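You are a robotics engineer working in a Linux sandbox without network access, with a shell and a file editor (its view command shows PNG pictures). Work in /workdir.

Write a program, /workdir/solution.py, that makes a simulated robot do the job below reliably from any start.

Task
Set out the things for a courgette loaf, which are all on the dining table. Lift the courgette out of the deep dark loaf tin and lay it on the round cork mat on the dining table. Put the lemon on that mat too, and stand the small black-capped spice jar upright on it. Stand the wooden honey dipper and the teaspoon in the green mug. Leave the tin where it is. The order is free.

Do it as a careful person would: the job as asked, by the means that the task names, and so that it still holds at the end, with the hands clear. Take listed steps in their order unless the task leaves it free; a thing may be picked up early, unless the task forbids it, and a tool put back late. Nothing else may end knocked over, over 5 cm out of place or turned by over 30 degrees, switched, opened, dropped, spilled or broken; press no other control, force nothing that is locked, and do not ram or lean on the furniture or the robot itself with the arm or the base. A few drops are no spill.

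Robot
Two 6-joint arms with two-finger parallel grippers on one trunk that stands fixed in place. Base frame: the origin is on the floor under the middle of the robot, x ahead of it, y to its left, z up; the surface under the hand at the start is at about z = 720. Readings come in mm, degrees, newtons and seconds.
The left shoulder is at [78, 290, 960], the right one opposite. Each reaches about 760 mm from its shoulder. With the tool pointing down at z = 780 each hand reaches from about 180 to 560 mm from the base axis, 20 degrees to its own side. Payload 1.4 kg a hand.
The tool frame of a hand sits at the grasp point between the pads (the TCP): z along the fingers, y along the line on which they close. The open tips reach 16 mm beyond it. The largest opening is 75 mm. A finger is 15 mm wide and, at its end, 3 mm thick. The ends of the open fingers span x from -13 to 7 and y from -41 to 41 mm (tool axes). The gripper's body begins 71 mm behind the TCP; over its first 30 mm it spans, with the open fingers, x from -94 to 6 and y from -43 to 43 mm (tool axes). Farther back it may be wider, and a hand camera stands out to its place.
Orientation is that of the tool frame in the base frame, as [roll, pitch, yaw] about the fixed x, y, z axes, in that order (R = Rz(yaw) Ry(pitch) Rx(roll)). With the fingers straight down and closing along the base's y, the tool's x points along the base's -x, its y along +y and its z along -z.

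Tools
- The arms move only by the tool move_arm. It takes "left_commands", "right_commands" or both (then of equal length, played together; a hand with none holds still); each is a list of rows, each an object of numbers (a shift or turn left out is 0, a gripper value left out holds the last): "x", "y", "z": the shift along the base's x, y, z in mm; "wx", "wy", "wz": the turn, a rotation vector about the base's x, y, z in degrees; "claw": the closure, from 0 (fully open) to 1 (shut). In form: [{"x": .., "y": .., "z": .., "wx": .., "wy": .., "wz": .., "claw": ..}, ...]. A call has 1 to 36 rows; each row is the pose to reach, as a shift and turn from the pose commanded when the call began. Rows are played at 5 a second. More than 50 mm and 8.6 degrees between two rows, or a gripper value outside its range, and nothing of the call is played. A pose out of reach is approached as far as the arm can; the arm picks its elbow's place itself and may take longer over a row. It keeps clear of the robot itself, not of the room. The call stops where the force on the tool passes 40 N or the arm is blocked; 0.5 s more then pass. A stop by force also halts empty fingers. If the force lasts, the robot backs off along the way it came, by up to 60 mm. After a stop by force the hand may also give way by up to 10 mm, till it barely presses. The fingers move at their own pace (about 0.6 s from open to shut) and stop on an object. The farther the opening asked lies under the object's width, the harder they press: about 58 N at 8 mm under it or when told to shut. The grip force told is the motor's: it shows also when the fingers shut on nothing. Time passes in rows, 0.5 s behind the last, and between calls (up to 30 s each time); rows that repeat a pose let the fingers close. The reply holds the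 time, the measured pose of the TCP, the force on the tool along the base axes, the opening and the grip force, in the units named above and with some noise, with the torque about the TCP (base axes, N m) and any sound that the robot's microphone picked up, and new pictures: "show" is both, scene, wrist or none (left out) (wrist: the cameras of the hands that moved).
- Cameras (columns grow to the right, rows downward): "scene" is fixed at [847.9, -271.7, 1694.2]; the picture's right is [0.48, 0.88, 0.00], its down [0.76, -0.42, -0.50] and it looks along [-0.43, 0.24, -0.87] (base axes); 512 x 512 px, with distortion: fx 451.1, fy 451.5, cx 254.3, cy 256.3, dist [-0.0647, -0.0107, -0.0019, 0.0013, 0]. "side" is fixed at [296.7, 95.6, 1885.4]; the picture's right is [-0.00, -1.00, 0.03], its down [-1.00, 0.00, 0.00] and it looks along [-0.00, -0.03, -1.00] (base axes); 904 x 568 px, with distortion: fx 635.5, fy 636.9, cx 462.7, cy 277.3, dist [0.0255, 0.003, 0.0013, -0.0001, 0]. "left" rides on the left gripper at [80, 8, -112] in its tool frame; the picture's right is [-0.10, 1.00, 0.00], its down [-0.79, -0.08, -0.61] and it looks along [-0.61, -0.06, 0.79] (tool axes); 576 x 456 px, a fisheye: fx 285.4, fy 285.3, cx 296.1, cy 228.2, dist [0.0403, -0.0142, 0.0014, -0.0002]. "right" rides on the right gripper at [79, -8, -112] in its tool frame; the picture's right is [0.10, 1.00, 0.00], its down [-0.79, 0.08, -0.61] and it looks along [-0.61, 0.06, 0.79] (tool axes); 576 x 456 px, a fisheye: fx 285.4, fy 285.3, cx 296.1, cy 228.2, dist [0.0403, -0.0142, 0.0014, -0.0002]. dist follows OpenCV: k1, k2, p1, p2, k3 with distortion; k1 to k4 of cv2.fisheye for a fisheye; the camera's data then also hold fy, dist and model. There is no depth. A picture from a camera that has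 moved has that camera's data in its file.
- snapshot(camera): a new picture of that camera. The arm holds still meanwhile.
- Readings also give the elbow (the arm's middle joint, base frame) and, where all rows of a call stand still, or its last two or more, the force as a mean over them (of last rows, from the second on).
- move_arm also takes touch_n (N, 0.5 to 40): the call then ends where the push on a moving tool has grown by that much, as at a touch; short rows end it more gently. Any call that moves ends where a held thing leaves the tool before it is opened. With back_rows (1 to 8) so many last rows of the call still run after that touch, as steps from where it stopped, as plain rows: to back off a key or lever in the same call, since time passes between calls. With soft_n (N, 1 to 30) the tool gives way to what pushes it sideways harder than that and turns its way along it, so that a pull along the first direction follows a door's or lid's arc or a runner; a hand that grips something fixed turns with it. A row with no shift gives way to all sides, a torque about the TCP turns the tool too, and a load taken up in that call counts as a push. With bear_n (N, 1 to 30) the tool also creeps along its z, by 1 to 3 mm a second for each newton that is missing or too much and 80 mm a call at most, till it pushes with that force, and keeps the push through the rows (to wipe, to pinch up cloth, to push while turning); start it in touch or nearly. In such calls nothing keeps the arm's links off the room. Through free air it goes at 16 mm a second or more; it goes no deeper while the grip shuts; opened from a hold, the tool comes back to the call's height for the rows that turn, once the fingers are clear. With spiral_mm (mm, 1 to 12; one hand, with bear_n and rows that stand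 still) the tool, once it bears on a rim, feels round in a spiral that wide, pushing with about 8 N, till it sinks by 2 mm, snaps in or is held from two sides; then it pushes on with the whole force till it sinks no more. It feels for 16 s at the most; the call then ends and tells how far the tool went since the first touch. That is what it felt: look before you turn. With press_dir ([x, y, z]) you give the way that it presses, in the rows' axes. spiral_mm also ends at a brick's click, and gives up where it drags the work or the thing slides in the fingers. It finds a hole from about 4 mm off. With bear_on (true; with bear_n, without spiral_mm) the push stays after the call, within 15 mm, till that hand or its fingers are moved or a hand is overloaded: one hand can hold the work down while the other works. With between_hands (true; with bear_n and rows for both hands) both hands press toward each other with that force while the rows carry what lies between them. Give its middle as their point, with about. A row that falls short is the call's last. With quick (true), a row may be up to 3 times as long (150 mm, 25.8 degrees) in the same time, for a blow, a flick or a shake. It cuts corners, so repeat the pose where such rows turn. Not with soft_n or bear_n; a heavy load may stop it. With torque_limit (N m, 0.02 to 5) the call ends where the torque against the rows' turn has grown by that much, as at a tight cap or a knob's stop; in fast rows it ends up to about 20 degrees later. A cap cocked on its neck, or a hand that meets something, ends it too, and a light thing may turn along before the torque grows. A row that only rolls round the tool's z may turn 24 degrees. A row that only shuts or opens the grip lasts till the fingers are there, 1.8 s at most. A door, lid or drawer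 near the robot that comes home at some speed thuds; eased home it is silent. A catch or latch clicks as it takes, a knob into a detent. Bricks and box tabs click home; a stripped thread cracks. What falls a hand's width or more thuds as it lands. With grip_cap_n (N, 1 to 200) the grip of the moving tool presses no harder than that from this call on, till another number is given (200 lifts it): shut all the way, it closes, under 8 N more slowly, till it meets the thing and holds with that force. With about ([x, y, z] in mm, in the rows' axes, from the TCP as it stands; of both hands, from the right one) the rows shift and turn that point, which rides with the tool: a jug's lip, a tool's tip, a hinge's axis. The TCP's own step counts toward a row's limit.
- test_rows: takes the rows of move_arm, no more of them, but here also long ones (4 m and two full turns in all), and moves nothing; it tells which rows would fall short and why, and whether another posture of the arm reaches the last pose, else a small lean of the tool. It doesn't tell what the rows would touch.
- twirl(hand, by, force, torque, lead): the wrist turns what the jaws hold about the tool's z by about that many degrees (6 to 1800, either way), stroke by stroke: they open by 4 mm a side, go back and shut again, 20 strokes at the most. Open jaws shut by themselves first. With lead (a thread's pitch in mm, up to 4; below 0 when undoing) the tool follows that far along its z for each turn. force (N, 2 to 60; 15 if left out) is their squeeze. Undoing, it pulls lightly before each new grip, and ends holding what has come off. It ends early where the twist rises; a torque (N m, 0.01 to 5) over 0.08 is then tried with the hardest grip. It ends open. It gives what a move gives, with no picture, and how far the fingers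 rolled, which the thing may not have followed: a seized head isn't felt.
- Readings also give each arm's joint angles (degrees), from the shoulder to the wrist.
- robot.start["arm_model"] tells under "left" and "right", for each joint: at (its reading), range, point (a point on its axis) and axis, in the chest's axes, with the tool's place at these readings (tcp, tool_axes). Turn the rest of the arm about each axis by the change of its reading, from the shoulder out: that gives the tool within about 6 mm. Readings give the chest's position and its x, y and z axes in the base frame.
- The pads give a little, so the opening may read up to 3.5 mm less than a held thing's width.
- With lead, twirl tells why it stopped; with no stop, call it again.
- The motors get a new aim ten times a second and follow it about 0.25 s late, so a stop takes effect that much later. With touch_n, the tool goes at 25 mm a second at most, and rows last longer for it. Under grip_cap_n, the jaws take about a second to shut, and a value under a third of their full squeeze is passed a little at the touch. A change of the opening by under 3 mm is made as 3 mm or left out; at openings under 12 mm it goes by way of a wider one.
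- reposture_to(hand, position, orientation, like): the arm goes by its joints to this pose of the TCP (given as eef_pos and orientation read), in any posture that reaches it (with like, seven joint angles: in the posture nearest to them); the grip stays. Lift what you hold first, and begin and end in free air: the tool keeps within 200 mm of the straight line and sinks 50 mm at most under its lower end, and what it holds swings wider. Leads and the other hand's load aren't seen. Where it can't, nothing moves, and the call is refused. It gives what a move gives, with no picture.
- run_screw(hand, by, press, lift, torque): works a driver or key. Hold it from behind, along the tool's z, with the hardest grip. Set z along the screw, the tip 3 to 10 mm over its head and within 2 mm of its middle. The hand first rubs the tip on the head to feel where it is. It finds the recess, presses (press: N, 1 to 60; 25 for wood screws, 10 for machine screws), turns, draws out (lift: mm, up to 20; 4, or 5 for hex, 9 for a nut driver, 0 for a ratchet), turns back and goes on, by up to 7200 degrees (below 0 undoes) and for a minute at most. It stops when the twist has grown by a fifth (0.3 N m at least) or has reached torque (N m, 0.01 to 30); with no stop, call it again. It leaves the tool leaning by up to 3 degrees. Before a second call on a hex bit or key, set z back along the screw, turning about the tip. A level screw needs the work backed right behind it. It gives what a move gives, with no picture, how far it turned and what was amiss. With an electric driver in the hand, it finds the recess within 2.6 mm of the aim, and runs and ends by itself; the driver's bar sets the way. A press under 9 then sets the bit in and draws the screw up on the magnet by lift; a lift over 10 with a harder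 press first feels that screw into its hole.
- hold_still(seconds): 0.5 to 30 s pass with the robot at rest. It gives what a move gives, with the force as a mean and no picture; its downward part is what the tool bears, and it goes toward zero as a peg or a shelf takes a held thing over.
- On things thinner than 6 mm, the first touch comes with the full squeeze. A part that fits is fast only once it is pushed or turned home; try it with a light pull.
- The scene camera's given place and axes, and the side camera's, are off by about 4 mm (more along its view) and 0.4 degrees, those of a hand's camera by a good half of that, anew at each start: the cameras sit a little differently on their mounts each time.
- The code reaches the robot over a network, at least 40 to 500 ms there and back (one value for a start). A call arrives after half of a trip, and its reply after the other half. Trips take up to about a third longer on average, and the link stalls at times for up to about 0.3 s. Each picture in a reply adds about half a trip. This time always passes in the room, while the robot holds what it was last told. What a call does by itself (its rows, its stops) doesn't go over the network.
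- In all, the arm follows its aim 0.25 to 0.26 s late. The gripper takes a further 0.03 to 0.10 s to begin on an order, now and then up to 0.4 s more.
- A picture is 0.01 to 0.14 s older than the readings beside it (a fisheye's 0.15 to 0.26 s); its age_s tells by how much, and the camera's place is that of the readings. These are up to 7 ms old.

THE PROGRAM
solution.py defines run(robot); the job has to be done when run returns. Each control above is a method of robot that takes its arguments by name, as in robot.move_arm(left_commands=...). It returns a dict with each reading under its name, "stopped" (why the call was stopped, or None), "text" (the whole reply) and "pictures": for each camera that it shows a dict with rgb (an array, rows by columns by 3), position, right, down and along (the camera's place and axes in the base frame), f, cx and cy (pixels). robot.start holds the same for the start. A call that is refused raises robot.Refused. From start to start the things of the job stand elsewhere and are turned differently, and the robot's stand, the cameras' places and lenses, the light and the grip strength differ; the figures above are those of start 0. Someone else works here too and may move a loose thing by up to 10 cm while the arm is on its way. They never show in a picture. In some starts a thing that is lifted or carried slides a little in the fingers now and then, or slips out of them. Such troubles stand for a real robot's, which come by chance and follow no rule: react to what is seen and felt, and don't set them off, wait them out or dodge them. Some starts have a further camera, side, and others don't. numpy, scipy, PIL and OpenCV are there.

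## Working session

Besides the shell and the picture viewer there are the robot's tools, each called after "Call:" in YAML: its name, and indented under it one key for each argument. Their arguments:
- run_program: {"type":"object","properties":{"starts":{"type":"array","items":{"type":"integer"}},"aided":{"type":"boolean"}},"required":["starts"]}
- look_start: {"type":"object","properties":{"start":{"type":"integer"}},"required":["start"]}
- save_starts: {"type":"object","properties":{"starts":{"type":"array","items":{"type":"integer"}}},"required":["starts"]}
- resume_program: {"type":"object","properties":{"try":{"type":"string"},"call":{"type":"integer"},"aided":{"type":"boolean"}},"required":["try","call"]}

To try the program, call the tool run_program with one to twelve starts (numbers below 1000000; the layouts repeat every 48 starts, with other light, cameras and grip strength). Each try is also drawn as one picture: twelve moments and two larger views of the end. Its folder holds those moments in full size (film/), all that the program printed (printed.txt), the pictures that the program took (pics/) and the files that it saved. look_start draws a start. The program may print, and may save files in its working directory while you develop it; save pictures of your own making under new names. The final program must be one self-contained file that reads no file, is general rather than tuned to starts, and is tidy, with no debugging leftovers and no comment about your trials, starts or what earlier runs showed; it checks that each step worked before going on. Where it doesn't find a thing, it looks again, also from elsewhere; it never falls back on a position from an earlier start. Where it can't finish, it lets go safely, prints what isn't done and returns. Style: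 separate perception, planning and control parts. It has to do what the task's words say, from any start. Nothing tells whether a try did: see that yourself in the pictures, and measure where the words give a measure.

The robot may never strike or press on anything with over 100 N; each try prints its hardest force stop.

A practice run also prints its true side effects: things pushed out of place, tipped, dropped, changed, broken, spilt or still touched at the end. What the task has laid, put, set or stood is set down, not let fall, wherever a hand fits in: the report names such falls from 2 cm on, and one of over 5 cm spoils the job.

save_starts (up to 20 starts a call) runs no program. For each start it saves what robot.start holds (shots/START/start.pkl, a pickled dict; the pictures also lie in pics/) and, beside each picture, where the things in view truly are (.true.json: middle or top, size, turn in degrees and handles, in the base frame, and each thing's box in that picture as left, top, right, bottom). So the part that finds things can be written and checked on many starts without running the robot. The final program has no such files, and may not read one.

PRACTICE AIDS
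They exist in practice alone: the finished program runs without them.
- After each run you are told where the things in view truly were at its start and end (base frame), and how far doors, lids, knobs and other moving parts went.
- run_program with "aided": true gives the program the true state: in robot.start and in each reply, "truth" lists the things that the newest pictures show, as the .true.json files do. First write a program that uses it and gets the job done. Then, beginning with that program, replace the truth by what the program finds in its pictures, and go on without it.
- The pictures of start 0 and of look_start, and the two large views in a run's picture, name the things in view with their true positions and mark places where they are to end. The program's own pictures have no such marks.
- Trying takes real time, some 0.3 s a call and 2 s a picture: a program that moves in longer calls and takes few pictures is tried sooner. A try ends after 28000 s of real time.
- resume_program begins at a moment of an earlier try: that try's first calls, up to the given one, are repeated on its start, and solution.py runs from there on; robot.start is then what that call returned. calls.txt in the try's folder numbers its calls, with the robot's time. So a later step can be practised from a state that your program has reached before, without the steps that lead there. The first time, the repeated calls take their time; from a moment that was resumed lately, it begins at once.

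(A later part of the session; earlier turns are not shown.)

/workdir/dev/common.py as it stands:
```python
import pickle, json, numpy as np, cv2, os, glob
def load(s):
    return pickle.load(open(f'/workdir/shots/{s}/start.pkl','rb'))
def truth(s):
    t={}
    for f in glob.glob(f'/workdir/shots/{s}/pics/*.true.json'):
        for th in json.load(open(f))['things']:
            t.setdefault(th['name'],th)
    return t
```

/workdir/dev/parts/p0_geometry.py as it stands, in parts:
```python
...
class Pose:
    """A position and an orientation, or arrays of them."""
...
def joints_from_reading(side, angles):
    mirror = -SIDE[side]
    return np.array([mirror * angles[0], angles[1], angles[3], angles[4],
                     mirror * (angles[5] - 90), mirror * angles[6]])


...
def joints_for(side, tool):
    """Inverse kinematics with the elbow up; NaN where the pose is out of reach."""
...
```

View /workdir/dev/a.png

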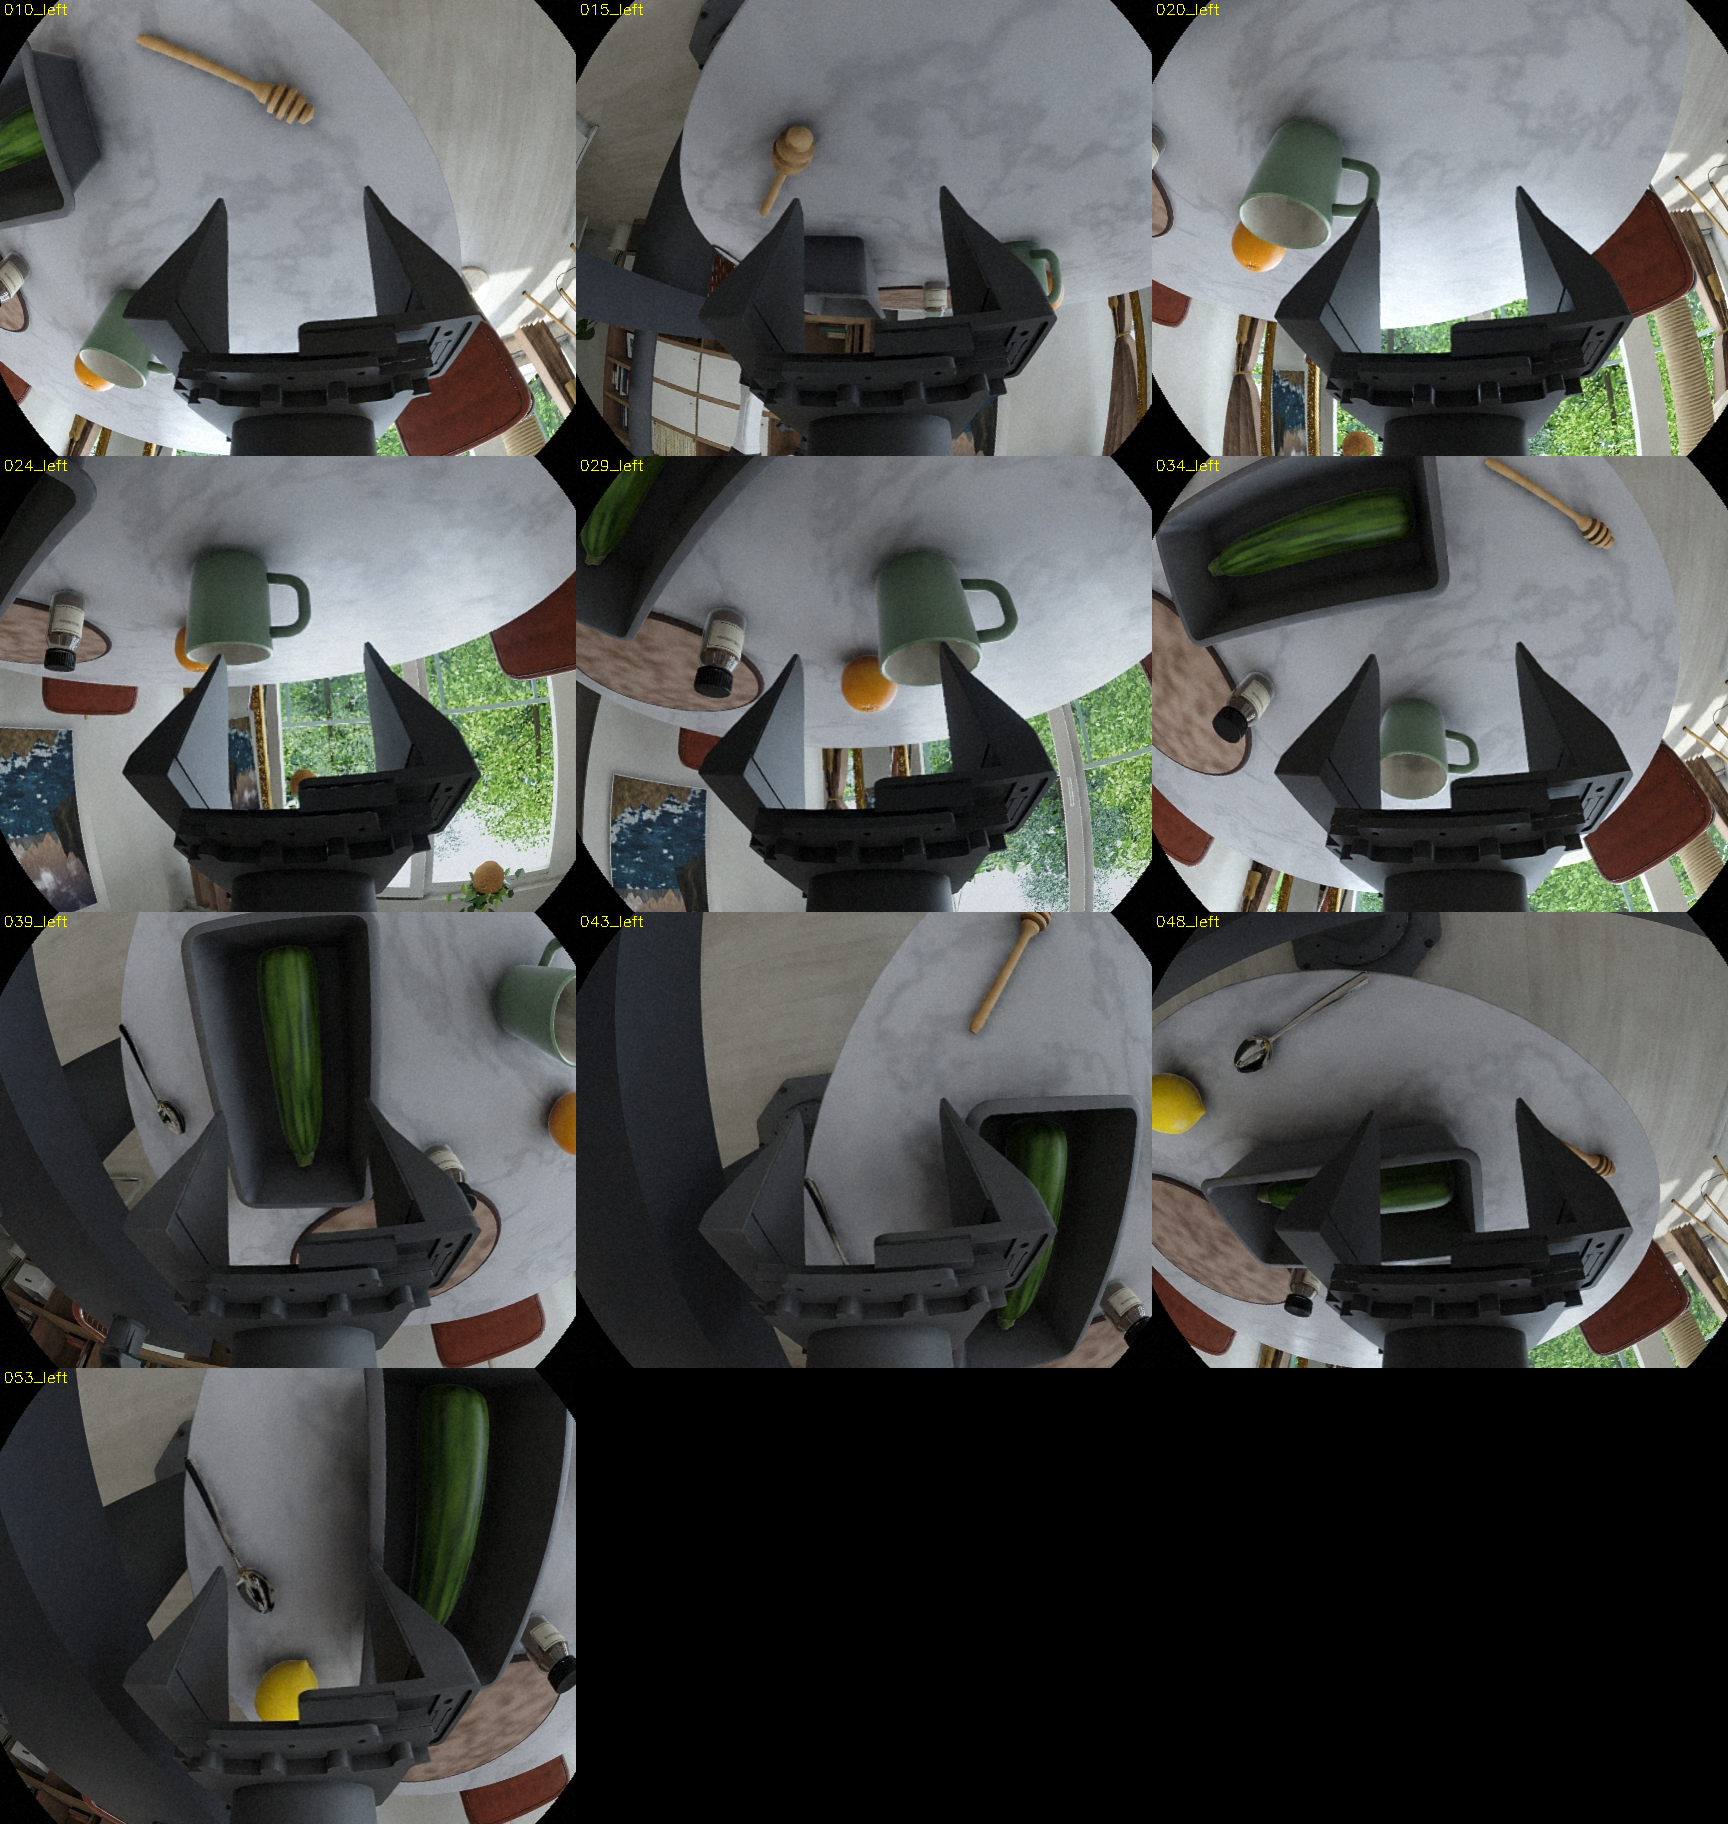

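```bash
cd /workdir/dev; python3 - <<'E'
from common import *
import pickle
np.set_printoptions(precision=2,suppress=True,linewidth=200)
print(np.ptp([load(s)['chest position'] for s in range(60)],axis=0), np.ptp([load(s)['chest axes'] for s in range(60)],axis=0).max())
for k,v in truth(3).items(): print(k,v)
L=pickle.load(open('../runs/005_start1/log.pkl','rb'))
print(L[0][2].keys()); print(L[3][2].keys(),L[3][2]['truth'][:2]); print(L[1][2]['text'])
exec(open('parts/p0_geometry.py').read())
for l in L[:60:6]:
    r=l[2]
    if 'right_eef_pos' in r:
        P=Pose(np.array(r['right_eef_pos']),Rotation.from_euler('xyz',r['right_orientation'],degrees=True).as_matrix())
        print(joints_for('right',P)-joints_from_reading('right',r['right_joint angles']))
print([ (s,np.array(load(s)['left_eef_pos']).round(),np.array(load(s)['right_eef_pos']).round()) for s in range(0,12)])
E
python3 t4.py 004_start1 | grep -A1 "('grav', 'gain')"; cat ../runs/005_start1/calls.txt | tail -5
```

```text
[0.5 0.5 0.4] 0.0002
courgette {'name': 'courgette', 'centre': [420.0, 60.0, 747.0], 'size': [209.0, 47.0, 46.0], 'yaw': -90.0, 'tilt': 0, 'foot_top_z': [724.0, 770.0], 'box': [428, 285, 466, 361]}
round place mat {'name': 'round place mat', 'centre': [560.0, -280.0, 723.0], 'size': [360.0, 360.0, 6.0], 'yaw': -90.0, 'tilt': 0, 'foot_top_z': [720.0, 726.0], 'box': [264, 143, 416, 295]}
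lemon {'name': 'lemon', 'centre': [324.0, -158.0, 748.0], 'size': [84.0, 58.0, 57.0], 'yaw': -177.0, 'tilt': 0, 'foot_top_z': [720.0, 777.0], 'box': [434, 211, 468, 239]}
jar of cinnamon {'name': 'jar of cinnamon', 'centre': [599.0, -21.0, 762.0], 'size': [44.0, 44.0, 85.0], 'yaw': 41.0, 'tilt': 0, 'foot_top_z': [720.0, 805.0], 'box': [349, 316, 374, 335]}
honey dipper {'name': 'honey dipper', 'centre': [608.0, 296.0, 732.0], 'size': [140.0, 24.0, 24.0], 'yaw': -162.0, 'tilt': 0, 'foot_top_z': [720.0, 744.0], 'box': [387, 434, 435, 475]}
stoneware mug {'name': 'stoneware mug', 'centre': [631.0, 145.0, 764.0], 'size': [115.0, 76.0, 88.0], 'yaw': 87.0, 'tilt': 0, 'foot_top_z': [720.0, 808.0], 'handles': [[634.0, 196.0, 770.0]], 'box': [350, 373, 391, 425]}
teaspoon {'name': 'teaspoon', 'centre': [286.0, 63.0, 727.0], 'size': [140.0, 29.0, 14.0], 'yaw': 105.0, 'tilt': 0, 'foot_top_z': [720.0, 734.0], 'handles': [[291.0, 44.0, 727.0]], 'box': [482, 284, 521, 332]}
loaf tin {'name': 'loaf tin', 'centre': [420.0, 60.0, 755.0], 'size': [250.0, 130.0, 70.0], 'yaw': -90.0, 'tilt': 0, 'foot_top_z': [720.0, 790.0], 'box': [402, 268, 483, 385]}
dict_keys(['stopped', 'text', 'time_s', 'left_eef_pos', 'left_orientation', 'left_contact_force', 'left_torque', 'left_gripper_width', 'left_finger_force', 'left_joint angles', 'left_elbow', 'right_eef_pos', 'right_orientation', 'right_contact_force', 'right_torque', 'right_gripper_width', 'right_finger_force', 'right_joint angles', 'right_elbow', 'chest position', 'chest axes', 'truth', 'pictures', 'arm_model'])
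dict_keys(['stopped', 'text', 'taken', 'truth', 'pictures']) [{'name': 'courgette', 'centre': [420.0, 60.0, 747.0], 'size': [209.0, 47.0, 46.0], 'yaw': -90.0, 'tilt': 0, 'foot_top_z': [724.0, 770.0]}, {'name': 'round place mat', 'centre': [560.0, -280.0, 723.0], 'size': [360.0, 360.0, 6.0], 'yaw': -90.0, 'tilt': 0, 'foot_top_z': [720.0, 726.0]}]
time_s: 2.3
left_eef_pos: [180.0, 508.6, 1035.9]
left_orientation: [179.7, 9.4, -120.4]
left_contact_force: [-0.2, -2.1, -4.0]
left_torque: [0.06, 0.05, -0.05]
left_gripper_width: 75.0
left_finger_force: 0.1
left_joint angles: [-59.8, -4.5, 0.0, 95.2, 79.9, 90.3, -0.2]
left_elbow: [60.1, 299.0, 1222.8]
right_eef_pos: [289.7, -164.6, 1026.8]
right_orientation: [179.4, 0.3, -180.0]
right_contact_force: [-0.2, 0.1, -0.1]
right_torque: [-0.04, -0.01, -0.01]
right_gripper_width: 75.0
right_finger_force: 0.0
right_joint angles: [26.1, 7.7, 0.0, 85.7, 86.2, 89.6, 26.1]
right_elbow: [109.9, -276.1, 1222.0]
left joints allow a turn about the tool's z of: [120.0, -120.0]
chest position: [-0.0, 0.0, 959.9]
chest axes: [[1.0, 0.0, 0.0], [0.0, 1.0, 0.0], [0.0, 0.0, 1.0]]
[ 0.01 -0.09  0.03 -0.07 -0.01  0.01]
[-0.    0.02  0.04  0.04  0.   -0.  ]
[-0.03 -0.03  0.04 -0.01 -0.   -0.03]
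[-0.03 -0.01  0.    0.01 -0.    0.07]
[-0.05  0.04 -0.07  0.02 -0.    0.05]
[-0.01  0.02 -0.03  0.01 -0.    0.09]
[ 0.02  0.03 -0.03 -0.   -0.    0.02]
[-0.03 -0.02 -0.04  0.08 -0.01 -0.03]
[ 0.05  0.02 -0.12  0.1  -0.03 -0.05]
[(0, array([ 303.,  143., 1000.]), array([264., -74., 999.])), (1, array([269., 454., 998.]), array([ 290., -165., 1027.])), (2, array([ 282.,  177., 1000.]), array([ 262.,  -81., 1000.])), (3, array([ 305.,  146., 1029.]), array([ 289., -168.,  999.])), (4, array([ 308.,  125., 1000.]), array([ 294., -154.,  999.])), (5, array([283., 432., 997.]), array([ 272., -194., 1029.])), (6, array([289., 169., 999.]), array([ 265.,  -62., 1000.])), (7, array([ 310.,  125., 1000.]), array([ 295., -154.,  999.])), (8, array([ 291.,  161., 1000.]), array([ 262.,  -78., 1000.])), (9, array([282., 177., 999.]), array([ 270.,  -30., 1000.])), (10, array([ 263.,   76., 1002.]), array([ 306., -130.,  999.])), (11, array([ 252.,  470., 1021.]), array([ 312., -122., 1000.]))]
l ('grav', 'gain') loo [0.68 0.79 0.88 0.09 0.1  0.14] 
     off [ 0.16 -0.44  0.41 -0.12  1.04  1.21] cam [-0.7   0.47 -1.49 -0.35 -0.05  0.  ] x [-0.    0.02  0.01  0.06  0.09 -0.08 -0.22  0.01 -0.2  -0.27 -0.43 -0.04]
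--
r ('grav', 'gain') loo [1.49 1.12 1.59 0.16 0.26 0.11] 
     off [ 0.07  1.83  0.14  3.18  2.07 -3.12] cam [ 0.66  1.75 -1.92  0.02 -0.14 -0.07] x [-0.   -0.18 -0.05  0.84  0.11  0.06 -0.26  1.33 -0.36  0.17 -0.21 -0.03]
63 66.5 s snapshot
64 69.8 s move_arm
65 70.0 s snapshot
66 70.3 s snapshot
67 70.6 s snapshot
```

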